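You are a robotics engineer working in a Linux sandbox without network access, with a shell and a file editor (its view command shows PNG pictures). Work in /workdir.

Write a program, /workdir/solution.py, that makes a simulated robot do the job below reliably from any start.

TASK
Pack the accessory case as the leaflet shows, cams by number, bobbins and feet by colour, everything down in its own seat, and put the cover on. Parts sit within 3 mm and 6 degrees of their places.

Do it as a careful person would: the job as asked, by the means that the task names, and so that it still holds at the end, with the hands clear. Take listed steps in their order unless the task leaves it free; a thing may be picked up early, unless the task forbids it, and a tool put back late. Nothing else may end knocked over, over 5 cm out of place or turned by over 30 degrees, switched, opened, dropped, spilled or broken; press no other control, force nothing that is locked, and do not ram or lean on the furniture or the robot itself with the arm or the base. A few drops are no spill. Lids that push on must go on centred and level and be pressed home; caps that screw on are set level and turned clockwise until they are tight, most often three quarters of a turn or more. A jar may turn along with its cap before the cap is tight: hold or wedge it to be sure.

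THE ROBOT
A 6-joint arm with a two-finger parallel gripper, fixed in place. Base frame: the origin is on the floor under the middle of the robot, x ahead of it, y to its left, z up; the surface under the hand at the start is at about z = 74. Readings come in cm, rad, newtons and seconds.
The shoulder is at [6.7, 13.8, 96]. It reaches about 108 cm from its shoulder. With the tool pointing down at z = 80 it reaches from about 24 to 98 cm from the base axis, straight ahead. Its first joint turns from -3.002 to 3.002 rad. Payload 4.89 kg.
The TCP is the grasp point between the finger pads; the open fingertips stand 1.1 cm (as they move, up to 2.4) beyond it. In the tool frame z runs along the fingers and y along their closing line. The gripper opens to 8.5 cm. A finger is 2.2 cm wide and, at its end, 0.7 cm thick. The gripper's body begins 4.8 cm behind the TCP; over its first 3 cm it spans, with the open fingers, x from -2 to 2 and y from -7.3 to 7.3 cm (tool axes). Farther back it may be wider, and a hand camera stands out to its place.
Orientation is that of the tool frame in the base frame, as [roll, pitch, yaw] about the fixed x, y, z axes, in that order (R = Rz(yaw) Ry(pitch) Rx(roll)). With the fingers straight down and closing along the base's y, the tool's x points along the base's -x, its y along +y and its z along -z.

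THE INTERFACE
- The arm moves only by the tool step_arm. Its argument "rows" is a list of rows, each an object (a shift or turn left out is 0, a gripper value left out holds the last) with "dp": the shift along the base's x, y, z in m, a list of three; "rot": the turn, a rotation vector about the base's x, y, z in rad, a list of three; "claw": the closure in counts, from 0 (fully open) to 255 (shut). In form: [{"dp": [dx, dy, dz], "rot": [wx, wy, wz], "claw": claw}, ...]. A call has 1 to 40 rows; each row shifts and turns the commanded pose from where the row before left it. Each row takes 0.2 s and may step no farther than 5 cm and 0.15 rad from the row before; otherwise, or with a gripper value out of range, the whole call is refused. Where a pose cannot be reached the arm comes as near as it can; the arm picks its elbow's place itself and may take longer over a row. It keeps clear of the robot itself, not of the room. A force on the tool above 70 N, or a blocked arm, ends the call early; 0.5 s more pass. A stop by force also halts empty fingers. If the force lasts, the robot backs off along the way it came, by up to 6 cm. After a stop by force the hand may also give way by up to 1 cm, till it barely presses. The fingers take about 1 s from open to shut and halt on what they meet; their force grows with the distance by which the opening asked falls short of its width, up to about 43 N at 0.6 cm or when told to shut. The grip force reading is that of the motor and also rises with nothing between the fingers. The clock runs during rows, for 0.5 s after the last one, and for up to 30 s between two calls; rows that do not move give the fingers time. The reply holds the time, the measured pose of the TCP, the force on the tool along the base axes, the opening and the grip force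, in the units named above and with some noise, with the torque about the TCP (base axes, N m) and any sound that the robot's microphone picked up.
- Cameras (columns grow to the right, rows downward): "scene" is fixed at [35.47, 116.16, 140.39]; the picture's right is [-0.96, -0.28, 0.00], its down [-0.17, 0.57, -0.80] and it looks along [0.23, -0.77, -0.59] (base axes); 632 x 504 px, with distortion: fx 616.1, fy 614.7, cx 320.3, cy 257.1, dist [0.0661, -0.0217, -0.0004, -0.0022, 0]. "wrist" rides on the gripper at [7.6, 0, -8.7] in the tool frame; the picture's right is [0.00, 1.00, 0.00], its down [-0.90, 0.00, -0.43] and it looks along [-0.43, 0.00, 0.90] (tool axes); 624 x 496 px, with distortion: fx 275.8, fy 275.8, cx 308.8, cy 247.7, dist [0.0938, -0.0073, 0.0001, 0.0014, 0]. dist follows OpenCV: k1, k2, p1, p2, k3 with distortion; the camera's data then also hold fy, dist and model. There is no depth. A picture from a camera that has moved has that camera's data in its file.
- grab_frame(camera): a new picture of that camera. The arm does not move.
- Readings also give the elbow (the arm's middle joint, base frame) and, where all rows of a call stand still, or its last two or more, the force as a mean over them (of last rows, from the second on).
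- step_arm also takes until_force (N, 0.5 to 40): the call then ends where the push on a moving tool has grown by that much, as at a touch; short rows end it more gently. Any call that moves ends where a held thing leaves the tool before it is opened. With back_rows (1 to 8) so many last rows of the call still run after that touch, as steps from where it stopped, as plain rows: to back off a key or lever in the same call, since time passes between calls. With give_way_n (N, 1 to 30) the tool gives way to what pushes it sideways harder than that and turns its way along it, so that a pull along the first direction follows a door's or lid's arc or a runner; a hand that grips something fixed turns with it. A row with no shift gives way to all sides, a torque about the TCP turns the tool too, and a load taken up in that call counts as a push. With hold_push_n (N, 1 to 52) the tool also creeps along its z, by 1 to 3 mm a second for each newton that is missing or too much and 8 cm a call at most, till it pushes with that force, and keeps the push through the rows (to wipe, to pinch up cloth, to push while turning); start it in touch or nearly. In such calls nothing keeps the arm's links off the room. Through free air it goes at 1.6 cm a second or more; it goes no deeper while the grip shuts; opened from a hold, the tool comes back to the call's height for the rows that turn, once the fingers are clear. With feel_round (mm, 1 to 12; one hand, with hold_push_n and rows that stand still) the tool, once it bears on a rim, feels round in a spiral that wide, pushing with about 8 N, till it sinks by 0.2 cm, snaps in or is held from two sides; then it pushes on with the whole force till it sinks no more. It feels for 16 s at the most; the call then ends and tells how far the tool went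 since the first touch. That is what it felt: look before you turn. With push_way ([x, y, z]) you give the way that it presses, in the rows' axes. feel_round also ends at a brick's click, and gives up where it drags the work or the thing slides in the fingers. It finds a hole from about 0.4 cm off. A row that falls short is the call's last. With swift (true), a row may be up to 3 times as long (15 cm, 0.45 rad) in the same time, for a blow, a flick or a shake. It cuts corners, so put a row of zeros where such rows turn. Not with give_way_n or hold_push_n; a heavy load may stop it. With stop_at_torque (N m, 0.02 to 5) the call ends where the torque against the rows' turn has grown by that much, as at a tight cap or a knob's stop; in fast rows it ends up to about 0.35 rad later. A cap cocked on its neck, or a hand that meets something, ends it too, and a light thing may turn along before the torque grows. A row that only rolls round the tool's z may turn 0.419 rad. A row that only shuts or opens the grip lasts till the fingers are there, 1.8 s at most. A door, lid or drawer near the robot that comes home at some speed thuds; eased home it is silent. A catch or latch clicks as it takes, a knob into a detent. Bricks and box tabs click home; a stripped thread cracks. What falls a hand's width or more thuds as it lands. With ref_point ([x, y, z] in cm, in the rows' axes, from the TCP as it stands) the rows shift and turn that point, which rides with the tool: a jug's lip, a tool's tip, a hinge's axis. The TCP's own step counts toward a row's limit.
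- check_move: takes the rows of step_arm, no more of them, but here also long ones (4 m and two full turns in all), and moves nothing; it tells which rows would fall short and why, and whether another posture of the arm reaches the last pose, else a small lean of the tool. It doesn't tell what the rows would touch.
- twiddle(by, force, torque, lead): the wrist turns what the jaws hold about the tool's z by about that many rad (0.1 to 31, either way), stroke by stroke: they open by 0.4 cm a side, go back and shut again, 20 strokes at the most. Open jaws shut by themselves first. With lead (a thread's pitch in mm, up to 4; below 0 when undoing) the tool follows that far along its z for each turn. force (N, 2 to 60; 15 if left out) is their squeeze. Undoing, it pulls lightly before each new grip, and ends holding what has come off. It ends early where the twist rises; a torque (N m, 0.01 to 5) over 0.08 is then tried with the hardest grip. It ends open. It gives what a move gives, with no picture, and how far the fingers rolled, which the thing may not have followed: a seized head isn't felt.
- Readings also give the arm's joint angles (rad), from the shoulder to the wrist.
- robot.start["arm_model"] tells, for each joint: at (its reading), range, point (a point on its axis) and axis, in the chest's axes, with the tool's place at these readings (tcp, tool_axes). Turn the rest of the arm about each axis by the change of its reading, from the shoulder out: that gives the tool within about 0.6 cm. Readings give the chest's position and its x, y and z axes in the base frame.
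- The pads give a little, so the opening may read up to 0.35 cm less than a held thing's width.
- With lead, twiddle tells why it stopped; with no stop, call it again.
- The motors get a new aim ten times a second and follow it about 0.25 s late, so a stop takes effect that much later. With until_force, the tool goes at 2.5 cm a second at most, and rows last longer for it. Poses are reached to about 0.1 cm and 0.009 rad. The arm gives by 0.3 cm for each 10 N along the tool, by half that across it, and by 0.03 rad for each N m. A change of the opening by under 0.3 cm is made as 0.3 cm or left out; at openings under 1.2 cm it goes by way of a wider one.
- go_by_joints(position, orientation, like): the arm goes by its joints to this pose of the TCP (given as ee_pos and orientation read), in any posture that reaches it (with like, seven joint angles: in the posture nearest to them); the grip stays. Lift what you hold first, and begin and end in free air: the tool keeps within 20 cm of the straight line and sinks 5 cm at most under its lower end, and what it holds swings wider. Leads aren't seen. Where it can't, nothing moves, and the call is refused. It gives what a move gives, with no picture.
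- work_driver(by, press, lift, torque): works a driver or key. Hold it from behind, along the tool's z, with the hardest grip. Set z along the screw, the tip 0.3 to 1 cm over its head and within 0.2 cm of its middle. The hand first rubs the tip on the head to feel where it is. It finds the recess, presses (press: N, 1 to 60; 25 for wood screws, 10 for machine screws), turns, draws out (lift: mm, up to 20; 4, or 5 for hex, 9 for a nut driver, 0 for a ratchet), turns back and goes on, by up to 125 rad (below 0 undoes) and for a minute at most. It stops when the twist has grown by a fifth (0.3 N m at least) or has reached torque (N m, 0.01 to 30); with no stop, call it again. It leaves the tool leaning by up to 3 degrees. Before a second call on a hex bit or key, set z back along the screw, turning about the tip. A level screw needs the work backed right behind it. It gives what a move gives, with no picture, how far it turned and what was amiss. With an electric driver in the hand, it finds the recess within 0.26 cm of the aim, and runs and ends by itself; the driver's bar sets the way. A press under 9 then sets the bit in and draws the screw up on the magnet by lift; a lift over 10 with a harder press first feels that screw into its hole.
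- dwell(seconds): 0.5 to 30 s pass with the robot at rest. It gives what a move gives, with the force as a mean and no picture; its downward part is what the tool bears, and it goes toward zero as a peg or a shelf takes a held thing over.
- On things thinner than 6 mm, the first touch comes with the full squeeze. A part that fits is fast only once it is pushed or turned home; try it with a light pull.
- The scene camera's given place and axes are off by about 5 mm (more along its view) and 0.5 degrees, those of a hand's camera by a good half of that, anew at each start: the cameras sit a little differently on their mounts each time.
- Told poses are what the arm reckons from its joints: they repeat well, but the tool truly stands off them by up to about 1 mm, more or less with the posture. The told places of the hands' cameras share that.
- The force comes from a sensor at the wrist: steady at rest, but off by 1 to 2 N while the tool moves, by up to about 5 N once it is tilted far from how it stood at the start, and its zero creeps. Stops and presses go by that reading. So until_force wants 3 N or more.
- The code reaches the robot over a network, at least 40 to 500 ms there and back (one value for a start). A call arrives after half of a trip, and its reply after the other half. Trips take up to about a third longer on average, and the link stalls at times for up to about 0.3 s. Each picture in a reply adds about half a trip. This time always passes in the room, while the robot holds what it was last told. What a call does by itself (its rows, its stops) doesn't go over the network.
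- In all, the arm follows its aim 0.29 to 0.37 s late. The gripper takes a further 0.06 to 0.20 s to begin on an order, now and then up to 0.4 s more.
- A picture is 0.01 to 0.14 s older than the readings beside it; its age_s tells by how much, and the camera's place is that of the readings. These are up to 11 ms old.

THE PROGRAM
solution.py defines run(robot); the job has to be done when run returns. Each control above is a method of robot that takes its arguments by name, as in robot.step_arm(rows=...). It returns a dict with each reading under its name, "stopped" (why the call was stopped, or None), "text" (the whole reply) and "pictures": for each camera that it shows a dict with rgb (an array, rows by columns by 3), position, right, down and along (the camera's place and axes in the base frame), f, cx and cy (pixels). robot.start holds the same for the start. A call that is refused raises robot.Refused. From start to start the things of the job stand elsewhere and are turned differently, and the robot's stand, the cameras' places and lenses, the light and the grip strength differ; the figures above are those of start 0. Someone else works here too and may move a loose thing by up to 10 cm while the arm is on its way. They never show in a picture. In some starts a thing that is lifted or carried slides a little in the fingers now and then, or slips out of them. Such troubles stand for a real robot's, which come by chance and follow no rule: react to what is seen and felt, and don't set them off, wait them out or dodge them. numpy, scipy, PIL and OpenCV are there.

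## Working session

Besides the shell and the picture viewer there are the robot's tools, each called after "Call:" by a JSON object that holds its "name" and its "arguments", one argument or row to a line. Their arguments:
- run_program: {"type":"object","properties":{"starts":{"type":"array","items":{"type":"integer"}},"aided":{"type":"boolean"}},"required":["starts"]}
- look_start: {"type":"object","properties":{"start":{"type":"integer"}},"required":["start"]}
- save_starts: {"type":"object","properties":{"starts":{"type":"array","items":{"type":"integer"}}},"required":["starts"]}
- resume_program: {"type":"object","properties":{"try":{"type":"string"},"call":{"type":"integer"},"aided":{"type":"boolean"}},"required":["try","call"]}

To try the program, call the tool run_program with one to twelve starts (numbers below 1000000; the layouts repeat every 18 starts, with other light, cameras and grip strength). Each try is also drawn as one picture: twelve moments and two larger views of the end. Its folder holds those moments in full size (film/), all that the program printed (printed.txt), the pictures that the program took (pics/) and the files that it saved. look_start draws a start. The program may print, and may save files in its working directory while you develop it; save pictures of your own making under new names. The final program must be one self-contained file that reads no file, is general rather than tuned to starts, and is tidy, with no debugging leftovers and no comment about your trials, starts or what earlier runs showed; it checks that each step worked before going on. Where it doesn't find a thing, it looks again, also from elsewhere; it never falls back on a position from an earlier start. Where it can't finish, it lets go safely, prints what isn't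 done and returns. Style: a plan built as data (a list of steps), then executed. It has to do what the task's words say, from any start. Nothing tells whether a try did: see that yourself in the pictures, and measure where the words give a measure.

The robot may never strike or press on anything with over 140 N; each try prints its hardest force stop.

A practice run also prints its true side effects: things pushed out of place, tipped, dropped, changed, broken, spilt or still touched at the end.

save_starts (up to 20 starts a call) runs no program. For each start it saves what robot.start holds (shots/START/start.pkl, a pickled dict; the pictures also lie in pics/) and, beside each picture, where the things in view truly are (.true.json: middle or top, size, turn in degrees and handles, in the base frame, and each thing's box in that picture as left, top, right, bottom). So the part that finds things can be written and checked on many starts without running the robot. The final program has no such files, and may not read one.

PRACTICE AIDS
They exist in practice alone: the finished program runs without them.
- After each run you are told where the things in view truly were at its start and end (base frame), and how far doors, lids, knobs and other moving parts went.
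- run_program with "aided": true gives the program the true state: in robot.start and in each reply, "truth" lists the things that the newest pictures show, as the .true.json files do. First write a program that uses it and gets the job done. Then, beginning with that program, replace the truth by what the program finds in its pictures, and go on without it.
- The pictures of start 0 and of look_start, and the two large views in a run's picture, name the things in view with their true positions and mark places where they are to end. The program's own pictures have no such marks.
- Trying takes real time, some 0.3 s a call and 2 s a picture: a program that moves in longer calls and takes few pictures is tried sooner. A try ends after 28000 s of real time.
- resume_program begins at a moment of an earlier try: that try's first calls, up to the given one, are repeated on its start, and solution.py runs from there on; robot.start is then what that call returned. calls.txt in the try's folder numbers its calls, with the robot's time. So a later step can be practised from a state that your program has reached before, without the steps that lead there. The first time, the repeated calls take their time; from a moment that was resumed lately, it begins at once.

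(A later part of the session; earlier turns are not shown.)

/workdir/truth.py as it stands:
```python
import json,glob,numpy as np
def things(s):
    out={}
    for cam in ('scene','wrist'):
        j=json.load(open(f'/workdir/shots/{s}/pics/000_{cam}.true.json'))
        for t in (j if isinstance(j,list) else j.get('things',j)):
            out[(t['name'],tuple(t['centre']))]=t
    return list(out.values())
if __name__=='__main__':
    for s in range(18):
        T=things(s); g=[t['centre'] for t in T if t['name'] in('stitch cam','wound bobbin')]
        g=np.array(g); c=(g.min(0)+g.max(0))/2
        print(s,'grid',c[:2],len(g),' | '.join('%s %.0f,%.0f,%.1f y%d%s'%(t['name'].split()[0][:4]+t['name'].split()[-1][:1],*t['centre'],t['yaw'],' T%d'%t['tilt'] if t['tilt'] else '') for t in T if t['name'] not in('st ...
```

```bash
                                          np.arange(0, 2 * np.pi, 0.1))
            if score > 0.5:
                self.world.put("tray", TRAY, tray)
                self.furnish(tray @ pose((0, 5.5, -TRAY_HEIGHT), turn(Z * np.pi / 2)))
                return
            if swing_by is not None:
                self.arm.move(pose(R=turn(Z * swing_by)) @ home, 3)
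                views = [self.look()]
        raise Trouble("the tray is not to be seen")

    def find_board(self, views):
        tray, board = self.world.pose("tray"), self.world.pose("board")
        height = tray[2, 3] - TRAY_HEIGHT
        _, rough = find_from_above(views, BOARD, height, 0, "wood", tray[:3, 3], 1.0,
                                   heading(board) + np.arange(-0.3, 0.31, 0.03))
        fits = [fit_big(BOARD, shifted(T, Z * (height - T[2, 3])), views, self.world.others("board", *FURNITURE))
                for T in (board, rough) if T is not None]
        self.furnish(max(fits, key=lambda fit: fit[1])[0])

    def find_cover(self, views):
        """Returns whether the pictures show the cover, flat on the board or else resting on something."""
        shape, board = KINDS["cover"].shape, self.world.pose("board")
        screens = [self.world.things[name] for name in FURNITURE]
        known = [self.world.pose("cover")] if "cover" in self.world.things else []
        T, share = None, 0
        for lift in (0, 1.5, 3.5):
            _, rough = find_from_above(views, shape, board[2, 3] + lift, 6.6, "mat", board[:3, 3], 0.5,
                                       np.arange(0, np.pi, 0.05), screens)
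            for start in [rough] * (rough is not None) + known * (lift == 1.5):
                fit = fit_big(shape, start, views, screens, level=lift == 0)
                if fit[1] > share + 0.03:
                    T, share, _ = fit
            if share > 0.55 and not self.world.over_tray(T[:3, 3], 6):
                break
        if share > Finder.SEEN:
            self.world.put("cover", shape, T)
            self.doubts.pop("cover", None)
        return share > Finder.SEEN

    def watch_cover(self, view):
        """Doubt the cover's place if a picture that should show it does not, since the hand has to keep off it."""
        if "cover" in self.world.things:
            _, share, count = fit_big(*self.world.things["cover"], [view], self.screens(view, "cover"), near=True)
            if count > 80 and share < 0.25:
                self.doubts["cover"] = None

    def calibrate(self):
        """Look at the tray from all round, to find its exact place and the camera's true place on the hand."""
        for aside in (0.0, 0.3):
            views = self.look_at_tray(24, np.array([(0.1, 0.3), (0.8, 0.7), (1.57, 0.15), (2.3, 0.7), (3.1, 0.3)]) + (aside, 0))
            tray = self.world.pose("tray")
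            _, tray = find_from_above(views, TRAY, tray[2, 3], 0, "mat", tray[:3, 3], 0.4,
                                      heading(tray) + np.arange(-0.6, 0.61, 0.03))
            if len(views) > 2 and tray is not None:
                sightings = [Sighting(view, TRAY, lambda x, view=view: (view.camera @ twist(x[6:]), tray @ twist(x)),
                                      self.screens(view, "tray")) for view in views]
                x, share, _ = fit_edges(sightings, [1, 1, 0.5, FIXED, FIXED, 0.1] + [0.4] * 3 + [0.01] * 3,
                                        (12, 8, 6, 4, 3, 2, 2, 1.5))
                if share > 0.45:
                    self.mount = self.mount @ twist(x[6:])
                    self.world.put("tray", TRAY, tray @ twist(x))
                    return views
        raise Trouble("the tray's seats are not to be made out")

    def find_case(self):
        """Find the tray, the board and the cover."""
        self.spot_tray()
        views = self.survey(*self.SURVEYS[0])
        self.find_board(views)
        if not self.find_cover(views):
            self.seek(KINDS["cover"])
        close = self.calibrate()
        self.overview = views + close
        for view in self.overview:
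            view.attach(view.tool, view.gap, self.mount)
        self.find_board(views)
        self.find_cover(self.overview)
        self.finder.set_balance(close)

    def find_parts(self):
        """Find the parts in the overview, the most distinct ones first; look closer where that leaves a doubt."""
        for name in SEARCH_ORDER:
            kind = KINDS[name]
            T, score = self.finder.search(kind, self.overview)
            if score > Finder.LIKELY:
                self.world.put(name, kind.shape, T)
                self.doubts[name] = carry(T, kind.shape.middle)
            if score > Finder.SURE:
                del self.doubts[name]
        for name in SEARCH_ORDER:
            try:
                self.seek(KINDS[name])
            except Trouble as trouble:
                print(f"{name}: {trouble}")

    def inspect(self, kind, point):
        """Look closely at a place from two sides. Returns whether the thing is there."""
        outward = np.arctan2(point[1], point[0])
        views = self.look_at(point, 22, [(outward - 0.9, 0.5), (outward + 0.9, 0.5)], [kind.name])
        found = [self.finder.search(kind, views, point)]
        if views and kind.name in self.world.things and norm(self.world.pose(kind.name)[:3, 3] - point) < 4:
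            found.append(self.finder.refine(kind, views, self.world.pose(kind.name), True))
        if max(score for _, score in found) < Finder.SURE + 0.1 and len(views) > 1:
            found.append(self.finder.search(kind, views, point, True))
        T, score = max(found, key=lambda item: item[1])
        if score > Finder.FAIR:
            if len(views) > 1 and self.world.over_tray(T[:3, 3], 0):
                T, _ = self.finder.gauge(kind, views, T)
            self.world.put(kind.name, kind.shape, T)
            del self.doubts[kind.name]
        return score > Finder.FAIR

    def outlooks(self, hint):
        """Sets of new pictures: about the hint, then of the whole bench."""
        if hint is not None:
            outward = np.arctan2(hint[1], hint[0])
            yield self.look_at(hint, 32, [(outward + 1.0, 0.35), (outward - 1.0, 0.35)], ["cover"])
        for survey in self.SURVEYS:
            yield self.survey(*survey)

    def seek(self, kind):
        """Find a thing if its place is in doubt."""
        if kind.name not in self.doubts:
            return
        hint = self.doubts[kind.name]
        if kind.name == "cover":
            found = any(self.find_cover(views) for views in self.outlooks(hint))
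        else:
            found = hint is not None and self.inspect(kind, hint) or any(
                self.inspect(kind, point) for views in self.outlooks(hint) for point in self.finder.leads(kind, views))
        if not found:
            raise Trouble("it is not to be found")

    def follow_tray(self, views, unless_within=0.0):
        """Fit the tray anew, since it is loose; if it has gone from its place, look for it from higher up."""
        old = self.world.pose("tray")
        T, share, count = fit_big(TRAY, old, views, self.screens(views[0], "tray") if views else [], near=True)
        for _ in range(2):
            if share < Finder.SEEN or count < 100:
                self.arm.move(shifted(self.arm.aim, Z * 7), 2.5)
                view = self.look()
                screens = self.screens(view, "tray", *PARTS)
                _, rough = find_from_above([view], TRAY, old[2, 3], 0, "mat", old[:3, 3], 0.4,
                                           np.arange(0, 2 * np.pi, 0.05), screens)
                T, share, count = fit_big(TRAY, old if rough is None else rough, [view], screens)
        if share < Finder.SEEN or count < 100:
            raise Trouble("the tray is not to be seen")
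        if abs(carry(T, TRAY.vertices) - carry(old, TRAY.vertices)).max() > unless_within:
            self.world.move_tray(T)

    def free_spots(self, kind):
        """A few bare places on the board, in its frame, that are easy to reach and not far from the thing."""
        board, spots = self.world.pose("board"), []
        probe = turned((0.3, 4.5, 6, 4.5, None))
        disc = np.vstack([circle(0, 0, 0, r, 16) for r in (0.7, 1.8, 3.0)])
        thing = self.world.pose(kind.name)[:3, 3] if self.load is None else self.arm.tool[:3, 3]

        def effort(spot):
            point = carry(board, spot)
            return 0.25 * norm(point - thing) + abs(norm(point[:2]) - 68)

        for spot in sorted(corners(np.arange(-11, 10, 2), np.arange(-35, 36, 2), (0,)), key=effort):
            T = board @ pose(spot)
            if (all(norm(spot - other) > 9 for other in spots) and self.world.clearance(probe, T, (kind.name,), 0.2) > 0
                    and self.finder.is_bare(self.overview, carry(T, disc))):
                spots.append(spot)
                if len(spots) == 3:
                    break
        return spots
EOF
cat >> src/p3_vision.py <<'EOF'


def fit_big(shape, T, views, others, near=False, level=True):
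    """Fit a big thing from a rough pose or a near one. Returns its pose, the share of its edges found, and their number."""
    if not views:
        return T, 0.0, 0
    spread = np.array([1, 1, FIXED, FIXED, FIXED, 0.1] if level else [1, 1, 1, 0.15, 0.15, 0.1]) * (0.3 if near else 1)
    reaches = (6, 4, 3, 2, 1.5) if near else (14, 10, 6, 4, 3, 2) if level else (20, 16, 14, 10, 8, 6, 4, 3, 2)
    x, share, count = fit_edges([Sighting(view, shape, lambda x, view=view: (view.camera, T @ twist(x)), others)
                                 for view in views], spread, reaches)
    return T @ twist(x), share, count
EOF
cat > src/p9_packer.py <<'EOF'


# ------------------------------------------------------------------------------------- the packer

def gripped(kind, tool, T, hold):
    """The pose that a thing at T takes when the pads have centred it and turned its faces to theirs."""
    relative = inv(tool) @ T
    middle = carry(relative, kind.shape.middle)
    middle[1] = carry(hold, kind.shape.middle)[1]
    R = turn(Y * rotvec(relative[:3, :3] @ hold[:3, :3].T)[1]) @ hold[:3, :3]
    return tool @ pose(middle - R @ kind.shape.middle, R)


class Packer(Scout):
    """Does the steps of the plan. cover_place is where the cover stood, in the board's frame."""

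    TRIES = 7
    OFFSETS = 0.11 * np.array([0 * X, 0 * X, X, -X, Y, -Y, 2 * X, -2 * X])
    PRESS = 22

    def __init__(self, robot):
        super().__init__(robot)
        self.planner = Planner(self.world)
        self.cover_place = None

    def rise(self):
        self.arm.move(self.world.hover(self.arm.aim, self.arm.gap, self.load), 1.5)

    def in_seat(self, kind):
        """Whether a thing is known to be at its place, all the way down and the right way round."""
        if kind.name in self.doubts:
            return False
        for T in kind.twins(inv(self.world.pose("tray")) @ self.world.pose(kind.name)):
            above = (carry(T, kind.shape.vertices) - carry(kind.seat, kind.shape.vertices))[:, 2]
            if norm((T - kind.seat)[:2, 3]) < 0.28 and abs(above).max() < 0.27 and (kind.spins or abs(heading(T)) < 0.08):
                return True
        return False

    def doubt(self, kind):
        if kind.name in self.world.things:
            self.doubts[kind.name] = carry(self.world.pose(kind.name), kind.shape.middle)

    def holds(self, grip):
        return self.arm.gap > max(0, grip.width - grip.squeeze) + 0.15

    def pick(self, kind, transfer):
        """Take a thing; a picture before and after the fingers close tells that it is there and how it is held."""
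        T, grip = self.world.pose(kind.name), transfer.grip
        self.arm.fingers(transfer.opening)
        self.travel(self.world.hover(T @ transfer.approach, transfer.opening))
        view = self.look()
        self.watch_cover(view)
        seen, share = self.finder.track(kind, [view], T)
        apart, angle = kind.difference(seen, T)
        if share < Finder.SEEN or apart > 0.6 or angle > 0.25:
            raise Trouble("it is not where it was")
        self.world.put(kind.name, kind.shape, seen)
        tool = seen @ transfer.approach
        self.arm.move(shifted(tool, Z * (self.arm.aim - tool)[2, 3]))
        self.arm.feel(tool, 6)
        if self.arm.tool[2, 3] - tool[2, 3] > 0.3:
            self.planner.failed[kind.name].append(transfer.approach)
            raise Trouble("the hand met something on its way down")
        self.arm.fingers(grip.width - grip.squeeze)
        view = self.look()
        expected = gripped(kind, view.tool, tool @ transfer.hold, transfer.hold)
        held, share = self.finder.track(kind, [view], expected, (4, 3, 2, 1.5), FIXED)
        if share < Finder.LIKELY or not self.holds(grip) or abs(self.arm.gap - grip.width + 0.15) > 0.4:
            self.planner.failed[kind.name].append(transfer.approach)
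            self.arm.fingers(transfer.opening)
            raise Trouble("the fingers did not get it")
        self.load = (kind.shape, inv(view.tool) @ held)
        self.world.drop(kind.name)
        self.arm.feel(shifted(self.arm.aim, Z * 1.0), 12)
        if kind.stand and abs(seen[2, 3] - self.world.pose("board")[2, 3] - kind.stand) < 0.1 and seen[2, 2] > 0.99:
            self.world.put(f"{kind.name}'s stand", STAND, seen)

    def follow_load(self, kind, grip, view):
        """Check in a picture that the thing is still held, and note how it has slid. Returns whether it has."""
        hold = self.load[1]
        pivot, down = carry(hold, grip.point), -view.tool[2, :3]

        def slid(x):
            return pose(pivot + x[0] * X + x[1] * Y + x[2] * down, turn(x[3:])) @ shifted(hold, -pivot)

        sighting = Sighting(view, kind.shape, lambda x: (view.camera, view.tool @ slid(x)))
        big = kind.name == "cover"
        spread = [0.3, 0.2, 0.4, 0.02, 0.15, 0.02] if big else [0.03, 0.03, 0.5, FIXED, 0.2, FIXED]
        _, still, _ = fit_edges([sighting], [0.03, 0.03] + [FIXED] * 4, (2, 1.5))
        fits = [fit_edges([sighting], spread, (8, 6) * big + (4, 3, 2, 1.5), (0, 0, drop, 0, tilt, 0))
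                for drop in (0, 0.3, 0.6, 0.9) for tilt in (0, 0.15, -0.15)]
        x, share, _ = max(fits, key=lambda fit: fit[1] - 0.05 * norm(fit[0]))
        if share < Finder.SEEN or not self.holds(grip):
            raise Trouble("it has slipped in the fingers")
        has_slid = share > still + 0.06 and (x[2] > 0.1 or abs(x[4]) > 0.075)
        if has_slid or big:
            self.load = (kind.shape, slid(x))
        return has_slid

    def lower(self, kind, tool):
        """Lower the held thing by touch till the tool has this pose. Returns how far above that it stopped."""
        above = shifted(tool, Z * (kind.entry + 0.35))
        self.arm.move(shifted(tool, Z * max(kind.entry + 0.35, (self.arm.aim - tool)[2, 3])))
        if not self.arm.feel(above, 6):
            self.arm.settle(above)
            self.arm.feel(shifted(self.arm.aim, -Z * (kind.entry + 0.6)), 7, 0.15)
        return self.arm.tool[2, 3] - tool[2, 3]

    def release(self, kind, grip, T):
        """Let go of the thing, which should now be at T, and take the hand off it."""
        self.arm.fingers(max(grip.width, self.arm.gap) + Planner.RELEASE)
        self.load = None
        self.world.put(kind.name, kind.shape, T)
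        self.doubt(kind)
        self.arm.feel(shifted(self.arm.aim, Z * 1.5), 12)
        self.rise()

    def insert(self, kind, transfer):
        """Put the held part into its seat; where it comes to stand on the rim, lift it and aim anew."""
        has_slid = False
        for offset in self.OFFSETS:
            view = self.look()
            has_slid |= self.follow_load(kind, transfer.grip, view)
            self.follow_tray([view])
            goal = self.world.pose("tray") @ transfer.goal
            tool = goal @ inv(self.load[1])
            if norm((tool - self.arm.aim)[:2, 3]) > 1.5:
                self.travel(self.world.hover(tool, self.arm.gap, self.load))
                continue
            short = self.lower(kind, shifted(tool, tool[:3, :3] @ offset * (1, 1, 0)))
            if short < np.clip(kind.entry - 0.5, 0.2, 1.0):
                break
            self.arm.move(shifted(self.arm.aim, Z * max(0.5, kind.entry + 0.7 - short)), 0.4)
        else:
            self.planner.failed[kind.name].append(transfer.approach)
            raise Trouble("it does not go into its seat")
        self.release(kind, transfer.grip, goal)
        view = self.look()
        self.watch_cover(view)
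        self.follow_tray([view])
        seen, share = self.finder.track(kind, [view], self.world.pose(kind.name), (4, 3, 2, 1.5))
        if share > Finder.SEEN and short < 0.13 and not has_slid:
            self.world.put(kind.name, kind.shape, seen)
            del self.doubts[kind.name]
            if not self.in_seat(kind):
                self.doubt(kind)

    def cap(self, kind, transfer):
        """Put the held cover on and press it home. It hides the tray, which is therefore looked at from beside it."""
        for offset in self.OFFSETS:
            tray = self.world.pose("tray")
            tool = tray @ transfer.goal @ inv(self.load[1])
            if not offset.any():
                self.travel(self.world.hover(shifted(tool, -20 * tray[:3, 1]), self.arm.gap, self.load))
                self.follow_tray([self.look()], unless_within=0.3)
                tool = self.world.pose("tray") @ transfer.goal @ inv(self.load[1])
                self.travel(self.world.hover(tool, self.arm.gap, self.load))
            self.follow_load(kind, transfer.grip, self.look())
            goal = self.world.pose("tray") @ transfer.goal
            tool = shifted(goal @ inv(self.load[1]), goal[:3, :3] @ offset)
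            short = self.lower(kind, tool)
            if short < 0.35:
                self.arm.feel(shifted(self.arm.aim, -Z * 1.3), self.PRESS, 0.12)
                return self.release(kind, transfer.grip, goal)
            self.arm.move(shifted(self.arm.aim, Z * max(0.5, kind.entry + 0.7 - short)), 0.4)
        raise Trouble("it does not go onto the tray")

    def set_down(self, kind, grip, goal):
        """Lower the held thing by touch to a pose on the board."""
        self.travel(self.world.hover(goal @ inv(self.load[1]), self.arm.gap, self.load))
        self.arm.feel(shifted(goal @ inv(self.load[1]), -Z * 0.4), 4)
        self.release(kind, grip, goal)

    def recover(self, kind, grip):
        """After a trouble: set down what is still held, take the hand up, and doubt where the thing is."""
        self.doubt(kind)
        if self.load is not None:
            board = self.world.pose("board")
            self.doubts[kind.name] = np.r_[self.arm.tool[:2, 3], board[2, 3] + 1]
            self.arm.call([{}])
            T = inv(board) @ self.arm.aim @ self.load[1]
            T = shifted(T, -carry(T, kind.shape.middle) * (1, 1, 0) - Z * carry(T, kind.shape.vertices)[:, 2].min())
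            goals = [self.cover_place] if kind.name == "cover" else [shifted(T, spot) for spot in self.free_spots(kind)]
            for goal in goals:
                if self.load is not None and self.holds(grip):
                    with contextlib.suppress(Trouble):
                        self.set_down(kind, grip, board @ goal)
            if self.load is not None and self.holds(grip):
                self.arm.feel(shifted(self.arm.aim, Z * (board[2, 3] - BOARD_HEIGHT - self.arm.aim[2, 3])), 4)
                self.release(kind, grip, self.arm.tool @ self.load[1])
            self.load = None
        self.rise()

    def bring(self, kind, goals):
        """Take a thing to the first of the goals that a grip allows."""
        transfer = self.planner.plan(kind, list(goals))
        try:
            self.pick(kind, transfer)
            goal = self.world.pose(transfer.onto) @ transfer.goal
            if transfer.onto == "board":
                self.set_down(kind, transfer.grip, goal)
            elif kind.name == "cover":
                self.cap(kind, transfer)
            else:
                self.travel(self.world.hover(goal @ inv(self.load[1]), self.arm.gap, self.load))
                self.insert(kind, transfer)
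        except Trouble as trouble:
            print(f"{kind.name}: {trouble}")
            self.recover(kind, transfer.grip)
        self.seek(kind)

    def pack(self, name):
        """Bring one part to its seat, in as many goes as it takes."""
        kind = KINDS[name]
        self.seek(kind)
        for _ in range(self.TRIES):
            if not self.in_seat(kind):
                self.seek(KINDS["cover"])
                self.bring(kind, self.planner.goals(kind, self.free_spots(kind)))
        if not self.in_seat(kind):
            raise Trouble("it would not go to its seat")

    def check_parts(self):
        """Look at the packed tray from three sides, and pack anew what is not down in its seat."""
        for rounds_left in (2, 1, 0):
            views = self.look_at_tray(22, [(0.6, 0.5), (2.5, 0.5), (1.57, 0.1)])
            self.follow_tray(views)
            for kind in [KINDS[name] for name in PARTS if self.in_seat(KINDS[name])]:
                T, share = self.finder.gauge(kind, views, self.world.pose(kind.name))
                if share > Finder.SEEN:
                    self.world.put(kind.name, kind.shape, T)
                if share <= Finder.SEEN or not self.in_seat(kind):
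                    self.doubt(kind)
                    with contextlib.suppress(Trouble):
                        self.seek(kind)
            missing = [name for name in PARTS if not self.in_seat(KINDS[name])]
            if not missing:
                return
            for name in missing * (rounds_left > 0):
                with contextlib.suppress(Trouble):
                    self.pack(name)
        raise Trouble("not in its seat: " + ", ".join(missing))

    def close(self):
        """Put the cover on; after a failed go, put it aside and check the parts again."""
        cover = KINDS["cover"]
        self.seek(cover)
        self.cover_place = inv(self.world.pose("board")) @ self.world.pose("cover")
        for _ in range(self.TRIES):
            if self.world.over_tray(self.world.pose("cover")[:3, 3], 6):
                self.bring(cover, [(self.cover_place, "board", 0.6, [0])])
                if not self.world.over_tray(self.world.pose("cover")[:3, 3], 6):
                    self.check_parts()
            else:
                self.bring(cover, [(cover.seat, "tray", 0.6, [0])])
            if self.in_seat(cover):
                return
        raise Trouble("it would not go on")
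EOF
cat > tail_z.py <<'EOF'


# --------------------------------------------------------------------------------------- the plan

@dataclass
class Step:
    """needed: nothing after this step can be done without it."""
    title: str
    action: callable
    arguments: tuple = ()
    needed: bool = False


PLAN = [
    Step("find the case", Packer.find_case, needed=True),
    Step("find the parts", Packer.find_parts),
    *[Step(f"pack the {name}", Packer.pack, (name,)) for name in PARTS],
    Step("check the parts", Packer.check_parts, needed=True),
    Step("put the cover on", Packer.close),
]


def run(robot):
    packer = Packer(robot)
    for step in PLAN:
        try:
            step.action(packer, *step.arguments)
        except Trouble as trouble:
            print(f"Could not {step.title}: {trouble}")
            if step.needed:
                break
    left = [name for name, kind in KINDS.items() if not packer.in_seat(kind)]
    print("Not done: " + ", ".join(left) if left else "The case is packed and its cover is on.")
EOF
sed -i 's/^import itertools$/import contextlib\nimport itertools/' src/p1_geom.py
cat > tail_log.py <<'EOF'


# DEV
import pickle, time, traceback
np.set_printoptions(precision=2, suppress=True, linewidth=200)
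LOG, CALLS = [], []
_print, OUT = print, []
def print(*a):
    OUT.append(' '.join(map(str, a)))
    if OUT[-1][:1] not in ' #': _print(OUT[-1][-900:])
class Spy:
    def __init__(s, robot):
        s.r = robot; s.start = robot.start; s.Refused = robot.Refused; s.n = 0; s.pics = 0; s.t = 0
    def __getattr__(s, name):
        f = getattr(s.r, name)
        def g(**kw):
            r = f(**kw); s.n += 1
            if name == 'grab_frame': s.pics += 1; return r
            s.t = r['time']
            m = ' '.join(map(str, ('      call', s.n, len(kw.get('rows', ())), {k: v for k, v in kw.items() if k != 'rows'}, 't%.0f' % r['time'], np.array(r['ee_pos']), 'F', np.array(r['contact_force']), 'M', np.array(r['wrist_torque']), 'gap', r['finger_gap'], r['gripper_force'], r['stopped'], r.get('sound', ''))))
            CALLS.append(m)
            if r.get('stopped') and 'until_force' not in kw or r.get('sound'): print(m)
            return r
        return g
def trace(cls, name, show):
    f = getattr(cls, name)
    def g(self, *a, **k):
        t = time.process_time(); r = f(self, *a, **k); m = show(self, a, r)
        if m: print('   ', name, m, '[%d %.1fs]' % (SPY.n, time.process_time() - t))
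        return r
    setattr(cls, name, g)
def before(cls, name, show):
    f = getattr(cls, name)
    def g(self, *a, **k):
        print(show(self, a)); return f(self, *a, **k)
    setattr(cls, name, g)
def ps(k, T): return '%s yaw %.1f tilt %.0f' % (carry(T, k.shape.middle), np.degrees(heading(T)), np.degrees(np.arccos(np.clip(T[2, 2], -1, 1))))
_look = Scout.look
def look(self):
    v = _look(self)
    LOG.append(dict(n=SPY.n, tool=v.tool, gap=v.gap, mount=self.mount, load=None if self.load is None else self.load[1], things={k: T for k, (_, T) in self.world.things.items()}, balance=self.finder.balance, doubts=dict(self.doubts)))
    return v
Scout.look = look
for _n in ('pack', 'check_parts', 'close'): before(Packer, _n, lambda s, a, _n=_n: '# %s %s t%.0f [%d]' % (_n, ' '.join(a), SPY.t, SPY.n))
trace(Finder, 'search', lambda s, a, r: '%s %.2f %s %s' % (a[0].name, r[1], '' if r[0] is None else ps(a[0], r[0]), 'anyhow' if len(a) > 3 else ''))
trace(Finder, 'track', lambda s, a, r: '%s %.2f moved %s %.1f' % (a[0].name, r[1], (r[0] - a[2])[:2, 3], np.degrees(rotvec(inv(a[2]) @ r[0])[2])))
trace(Finder, 'gauge', lambda s, a, r: '%s %.2f off %s %s' % (a[0].name, r[1], (inv(s.world.pose('tray')) @ r[0] - a[0].seat)[:3, 3], np.degrees(rotvec(inv(s.world.pose('tray')) @ r[0]))))
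trace(Scout, 'inspect', lambda s, a, r: '%s %s %s' % (a[0].name, a[1], r and ps(a[0], s.world.pose(a[0].name))))
trace(Scout, 'find_cover', lambda s, a, r: '%s' % (r and ps(KINDS['cover'], s.world.pose('cover'))))
trace(Planner, 'plan', lambda s, a, r: '%s onto %s open %.2f grip %s lean %.0f/%.0f skew %.0f' % (a[0].name, r.onto, r.opening, carry(r.hold, r.grip.point), *[np.degrees(angle_between((P @ inv(r.hold))[:3, 2], -Z)) for P in (s.world.pose(a[0].name), s.world.pose(r.onto) @ r.goal)], np.degrees(norm(rotvec(r.approach @ r.hold)))))
trace(Arm, 'feel', lambda s, a, r: r and 'stop %.2f short, F %s M %s' % ((s.tool - a[0])[2, 3], np.array(s.reading['contact_force']), np.array(s.reading['wrist_torque'])))
trace(Packer, 'lower', lambda s, a, r: 'short %.2f miss %s F %s' % (r, (s.arm.tool - a[1])[:2, 3], np.array(s.arm.reading['contact_force'])))
trace(Arm, 'fingers', lambda s, a, r: s.reading['gripper_force'] > 5 and 'asked %.2f gap %.2f force %.0f F %s' % (a[0], s.gap, s.reading['gripper_force'], np.array(s.reading['contact_force'])))
_fit, FITS = fit_edges, []
def fit_edges(sightings, spread, reaches, x=None):
    r = _fit(sightings, spread, reaches, x); FITS.append(r); del FITS[:-13]
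    if len(spread) == 12: print('    calibration', r[0], '%.2f' % r[1])
    return r
def _held(s, a, r):
    x, share, n = max(FITS[1:], key=lambda fit: fit[1] - 0.05 * norm(fit[0]))
    return '%s still %.2f free %.2f n%d %s' % ('SLID' if r else '', FITS[0][1], share, n, x.round(3))
trace(Packer, 'follow_load', _held)
_big = fit_big
def fit_big(shape, T, views, others, **k):
    r = _big(shape, T, views, others, **k)
    if shape is TRAY or not k.get('near') or r[2] > 80 and r[1] < .4:
        print('    big', 'tray' if shape is TRAY else 'board' if shape is BOARD else 'cover', '%.2f n%d moved %s %.2f [%d]' % (r[1], r[2], (r[0] - T)[:3, 3], np.degrees(rotvec(inv(T) @ r[0])[2]), SPY.n))
    return r
def spied(robot, job):
    global SPY
    SPY = Spy(robot)
    try: job(SPY)
    except Exception: print(traceback.format_exc())
    finally:
        pickle.dump(LOG, open('log.pkl', 'wb')); print('calls', SPY.n, 'pics', SPY.pics, 'cpu %.0f' % time.process_time())
        open('trace.txt', 'w').write('\n'.join(OUT) + '\n'); open('steps.txt', 'w').write('\n'.join(CALLS) + '\n')
EOF
cat > tail_a.py <<'EOF'
_run = run
def run(robot): spied(robot, _run)
EOF
cat > tail_b.py <<'EOF'
def job(robot):
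    p = Packer(robot); p.find_case(); p.find_parts(); p.close(); print('seated', p.in_seat(KINDS['cover']))
def run(robot): spied(robot, job)
EOF
sed -i "s/def shape_of(n): return /def shape_of(n): return STAND if 'stand' in n else /" dev.py
sed -i "s/tr=p.plan(k,\[np.array(\[-9.,-17,0\]),np.array(\[-8.,21,0\])\])/tr=p.plan(k,list(p.goals(k,[np.array([-9.,-17,0]),np.array([-8.,21,0])])))/; s/a=w.pose(n)@inv(tr.hold)/a=w.pose(n)@tr.approach/" t_plan.py
./mk tail_log.py tail_b.py; python t_plan.py 5 17
cat > /tmp/a.py <<'EOF'
exec(open('/workdir/dev.py').read())
import types
r=Run('012')
v,w,f,e=r.at(470)
w.arm=Arm(types.SimpleNamespace(start=pickle.load(open('shots/5/start.pkl','rb'))))
k=KINDS['brass foot']; p=Planner(w); t=time.time()
tr=p.plan(k,list(p.goals(k,[np.array([-9.,-17,0]),np.array([-8.,21,0])]))); a=w.pose(k.name)@tr.approach
print(tr.onto,tr.grip.axis,tr.opening,np.degrees(norm(rotvec(tr.approach@tr.hold))),np.degrees(angle_between(a[:3,2],-Z)),w.clearance(hand_shape(tr.opening),a),time.time()-t)
EOF
python /tmp/a.py
```

```text
layout 5
    cover         tray  lean 15/15 room 0.70/2.13 open +1.40 yaw  -90/ -90 [0.   0.   1.38] 0.2s
layout 17
    brass foot    board lean 36/36 room 0.17/0.30 open +1.00 yaw -178/  21 [0.9  0.   2.23] 1.9s
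    brass foot    board lean 54/30 room 0.21/0.57 open +1.40 yaw -159/-165 [0.9  0.   2.08] 0.0s
    brass foot    tray  lean 15/ 0 room 0.65/0.55 open +1.40 yaw  105/-180 [0.   0.   1.58] 0.0s
    brush         tray  lean  0/ 0 room 0.19/0.50 open +0.65 yaw  111/ -90 [0.   0.   2.33] 0.1s
tray [1. 0. 0.] 1.9 29.793805346802802 15.000000007400065 0.14014744431641923 6.276474475860596
```

```bash
cd /workdir; python truth.py | cut -c1-40
```

```text
0 grid [64.5 15.5] 9 zigzf 53,52,75.2 y3
1 grid [74.5 -4.5] 9 zigzf 62,26,74.6 y1
2 grid [59.5  5.5] 9 zigzf 45,38,75.2 y8
3 grid [74.5 10.5] 9 zigzf 71,54,76.4 y-
4 grid [64.5 10.5] 9 zigzf 62,63,76.4 y1
5 grid [64.5 15.5] 9 zigzf 52,54,75.2 y-
6 grid [74.5 10.5] 9 zigzf 61,49,75.2 y8
7 grid [69.5 10.5] 9 zigzf 56,27,75.5 y1
8 grid [59.5 15.5] 9 zigzf 43,47,75.2 y-
9 grid [69.5  5.5] 9 zigzf 66,50,76.4 y-
10 grid [74.5  5.5] 9 zigzf 62,31,74.6 y
11 grid [74.5  0.5] 9 zigzf 61,36,75.2 y
12 grid [79.5  0.5] 9 zigzf 76,45,76.4 y
13 grid [79.5  0.5] 9 zigzf 76,41,76.4 y
14 grid [74.5  0.5] 9 zigzf 67,43,76.4 y
15 grid [74.5  5.5] 9 zigzf 61,40,75.2 y
16 grid [64.5 -4.5] 9 zigzf 52,34,75.2 y
17 grid [64.5  0.5] 9 zigzf 50,39,75.2 y
```

Call:
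{"name": "run_program", "arguments": {
  "starts": [5,2,9]
}}

```text
start 5: the program ran to its end; ended at 287 s after 132 calls; force stops 0; side effects: none; picture: runs/015_start5/film.png
truly, at the start (base frame, cm): stitch cam middle [71.0, 15.5, 76.2], turned -90.0 degrees; stitch cam middle [64.5, 22.5, 76.2], turned -90.0 degrees; stitch cam middle [64.5, 8.5, 76.2], turned -90.0 degrees; stitch cam middle [58.0, 15.5, 76.2], turned -90.0 degrees; stitch cam middle [71.0, 22.5, 76.2], turned -90.0 degrees; wound bobbin middle [58.0, 8.5, 76.2], turned -90.0 degrees; wound bobbin middle [58.0, 22.5, 76.2], turned -90.0 degrees; wound bobbin middle [71.0, 8.5, 76.2], turned -90.0 degrees; wound bobbin middle [64.5, 15.5, 76.2], turned -90.0 degrees; zigzag foot middle [51.6, 53.9, 75.2], turned -70.0 degrees; roller foot middle [56.2, 69.4, 76.4], turned 89.0 degrees; glide foot middle [50.1, 34.6, 75.2], turned 41.0 degrees; waxed thread reel middle [78.7, 25.6, 77.3], turned 113.0 degrees; oiler middle [82.3, 7.1, 77.8], turned 159.0 degrees; needle tube middle [83.0, 12.5, 77.7], turned -154.0 degrees; race brush middle [57.5, 59.2, 75.9], turned 24.0 degrees
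truly, at the end (base frame, cm): stitch cam middle [71.0, 15.5, 76.2], turned -90.0 degrees; stitch cam middle [64.5, 22.5, 76.2], turned -90.0 degrees; stitch cam middle [64.5, 8.5, 76.2], turned -90.0 degrees; stitch cam middle [58.0, 15.5, 76.2], turned -90.0 degrees; stitch cam middle [71.0, 22.5, 76.2], turned -90.0 degrees; wound bobbin middle [58.0, 8.5, 76.2], turned -90.0 degrees; wound bobbin middle [58.0, 22.5, 76.2], turned -90.0 degrees; wound bobbin middle [71.0, 8.5, 76.2], turned -90.0 degrees; wound bobbin middle [64.5, 15.5, 76.2], turned -90.0 degrees; zigzag foot middle [51.6, 53.9, 75.2], turned -70.0 degrees; roller foot middle [56.3, 69.4, 76.4], turned 89.0 degrees; glide foot middle [50.1, 34.6, 75.2], turned 41.0 degrees; waxed thread reel middle [78.7, 25.6, 77.3], turned 113.0 degrees; oiler middle [82.3, 7.1, 77.8], turned 159.0 degrees; needle tube middle [83.0, 12.5, 77.7], turned -154.0 degrees; race brush middle [57.5, 59.2, 75.9], turned 24.0 degrees
cover: the fingers did not get it
cover: the fingers did not get it
cover: the fingers did not get it
cover: the fingers did not get it
cover: the fingers did not get it
cover: the fingers did not get it
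cover: the fingers did not get it
Traceback (most recent call last):
  File "solution.py", line 2014, in spied
    try: job(SPY)
         ~~~^^^^^
  File "solution.py", line 2020, in job
    p = Packer(robot); p.find_case(); p.find_parts(); p.close(); print('seated', p.in_seat(KINDS['cover']))
                                                      ~~~~~~~^^
  File "solution.py", line 1977, in g
    print(show(self, a)); return f(self, *a, **k)
                                 ~^^^^^^^^^^^^^^^
  File "solution.py", line 1942, in close
    raise Trouble("it would not go on")
<run_path>.Trouble: it would not go on

calls 132 pics 39 cpu 36

start 2: the program ran to its end; ended at 282 s after 122 calls; force stops 0; side effects: none; picture: runs/015_start2/film.png
truly, at the start (base frame, cm): stitch cam middle [66.0, 5.5, 76.2], turned -90.0 degrees; stitch cam middle [59.5, 12.5, 76.2], turned -90.0 degrees; stitch cam middle [59.5, -1.5, 76.2], turned -90.0 degrees; stitch cam middle [53.0, 5.5, 76.2], turned -90.0 degrees; stitch cam middle [66.0, 12.5, 76.2], turned -90.0 degrees; wound bobbin middle [53.0, -1.5, 76.2], turned -90.0 degrees; wound bobbin middle [53.0, 12.5, 76.2], turned -90.0 degrees; wound bobbin middle [66.0, -1.5, 76.2], turned -90.0 degrees; wound bobbin middle [59.5, 5.5, 76.2], turned -90.0 degrees; zigzag foot middle [44.6, 37.7, 75.2], turned 8.0 degrees; roller foot middle [47.9, 25.6, 75.2], turned -137.0 degrees; glide foot middle [51.9, 65.6, 76.4], turned -143.0 degrees; waxed thread reel middle [75.4, 25.3, 77.3], turned 39.0 degrees; oiler middle [76.8, 0.0, 77.8], turned -12.0 degrees; needle tube middle [79.0, -7.2, 77.7], turned 131.0 degrees; race brush middle [44.9, 41.8, 74.7], turned 174.0 degrees
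truly, at the end (base frame, cm): stitch cam middle [66.0, 5.5, 76.2], turned -90.0 degrees; stitch cam middle [59.5, 12.5, 76.2], turned -90.0 degrees; stitch cam middle [59.5, -1.5, 76.2], turned -90.0 degrees; stitch cam middle [53.0, 5.5, 76.2], turned -90.0 degrees; stitch cam middle [66.0, 12.5, 76.2], turned -90.0 degrees; wound bobbin middle [53.0, -1.5, 76.2], turned -90.0 degrees; wound bobbin middle [53.0, 12.5, 76.2], turned -90.0 degrees; wound bobbin middle [66.0, -1.5, 76.2], turned -90.0 degrees; wound bobbin middle [59.5, 5.5, 76.2], turned -90.0 degrees; zigzag foot middle [44.6, 37.7, 75.2], turned 8.0 degrees; roller foot middle [47.9, 25.6, 75.2], turned -137.0 degrees; glide foot middle [51.9, 65.6, 76.4], turned -143.0 degrees; waxed thread reel middle [75.4, 25.3, 77.3], turned 39.0 degrees; oiler middle [76.8, 0.0, 77.8], turned -12.0 degrees; needle tube middle [79.0, -7.2, 77.7], turned 131.0 degrees; race brush middle [44.9, 41.8, 74.7], turned 174.0 degrees
cover: the fingers did not get it
cover: the fingers did not get it
cover: the fingers did not get it
cover: the fingers did not get it
cover: the fingers did not get it
cover: the fingers did not get it
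cover: the fingers did not get it
Traceback (most recent call last):
  File "solution.py", line 2014, in spied
    try: job(SPY)
         ~~~^^^^^
  File "solution.py", line 2020, in job
    p = Packer(robot); p.find_case(); p.find_parts(); p.close(); print('seated', p.in_seat(KINDS['cover']))
                                                      ~~~~~~~^^
  File "solution.py", line 1977, in g
    print(show(self, a)); return f(self, *a, **k)
                                 ~^^^^^^^^^^^^^^^
  File "solution.py", line 1942, in close
    raise Trouble("it would not go on")
<run_path>.Trouble: it would not go on

calls 122 pics 39 cpu 33

start 9: the program ran to its end; ended at 282 s after 127 calls; force stops 0; side effects: none; picture: runs/015_start9/film.png
truly, at the start (base frame, cm): stitch cam middle [76.0, 5.5, 76.2], turned -90.0 degrees; stitch cam middle [69.5, 12.5, 76.2], turned -90.0 degrees; stitch cam middle [69.5, -1.5, 76.2], turned -90.0 degrees; stitch cam middle [63.0, 5.5, 76.2], turned -90.0 degrees; stitch cam middle [76.0, 12.5, 76.2], turned -90.0 degrees; wound bobbin middle [63.0, -1.5, 76.2], turned -90.0 degrees; wound bobbin middle [63.0, 12.5, 76.2], turned -90.0 degrees; wound bobbin middle [76.0, -1.5, 76.2], turned -90.0 degrees; wound bobbin middle [69.5, 5.5, 76.2], turned -90.0 degrees; zigzag foot middle [66.4, 50.1, 76.4], turned -54.0 degrees; roller foot middle [63.5, 57.4, 76.4], turned -90.0 degrees; glide foot middle [57.5, 34.5, 75.2], turned -99.0 degrees; waxed thread reel middle [87.3, 19.4, 77.3], turned -126.0 degrees; oiler middle [89.8, -2.0, 77.8], turned -14.0 degrees; needle tube middle [85.2, 5.6, 77.7], turned -92.0 degrees; race brush middle [63.5, 63.2, 75.9], turned 56.0 degrees
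truly, at the end (base frame, cm): stitch cam middle [76.0, 5.5, 76.2], turned -90.0 degrees; stitch cam middle [69.5, 12.5, 76.2], turned -90.0 degrees; stitch cam middle [69.5, -1.5, 76.2], turned -90.0 degrees; stitch cam middle [63.0, 5.5, 76.2], turned -90.0 degrees; stitch cam middle [76.0, 12.5, 76.2], turned -90.0 degrees; wound bobbin middle [63.0, -1.5, 76.2], turned -90.0 degrees; wound bobbin middle [63.0, 12.5, 76.2], turned -90.0 degrees; wound bobbin middle [76.0, -1.5, 76.2], turned -90.0 degrees; wound bobbin middle [69.5, 5.5, 76.2], turned -90.0 degrees; zigzag foot middle [66.4, 50.1, 76.4], turned -54.0 degrees; roller foot middle [63.4, 57.4, 76.4], turned -90.0 degrees; glide foot middle [57.5, 34.5, 75.2], turned -99.0 degrees; waxed thread reel middle [87.3, 19.4, 77.3], turned -126.0 degrees; oiler middle [89.8, -2.0, 77.8], turned -14.0 degrees; needle tube middle [85.2, 5.6, 77.7], turned -92.0 degrees; race brush middle [63.5, 63.2, 75.9], turned 56.0 degrees
cover: the fingers did not get it
cover: the fingers did not get it
cover: the fingers did not get it
cover: the fingers did not get it
cover: the fingers did not get it
cover: the fingers did not get it
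cover: the fingers did not get it
Traceback (most recent call last):
  File "solution.py", line 2014, in spied
    try: job(SPY)
         ~~~^^^^^
  File "solution.py", line 2020, in job
    p = Packer(robot); p.find_case(); p.find_parts(); p.close(); print('seated', p.in_seat(KINDS['cover']))
                                                      ~~~~~~~^^
  File "solution.py", line 1977, in g
    print(show(self, a)); return f(self, *a, **k)
                                 ~^^^^^^^^^^^^^^^
  File "solution.py", line 1942, in close
    raise Trouble("it would not go on")
<run_path>.Trouble: it would not go on

calls 127 pics 39 cpu 36
```

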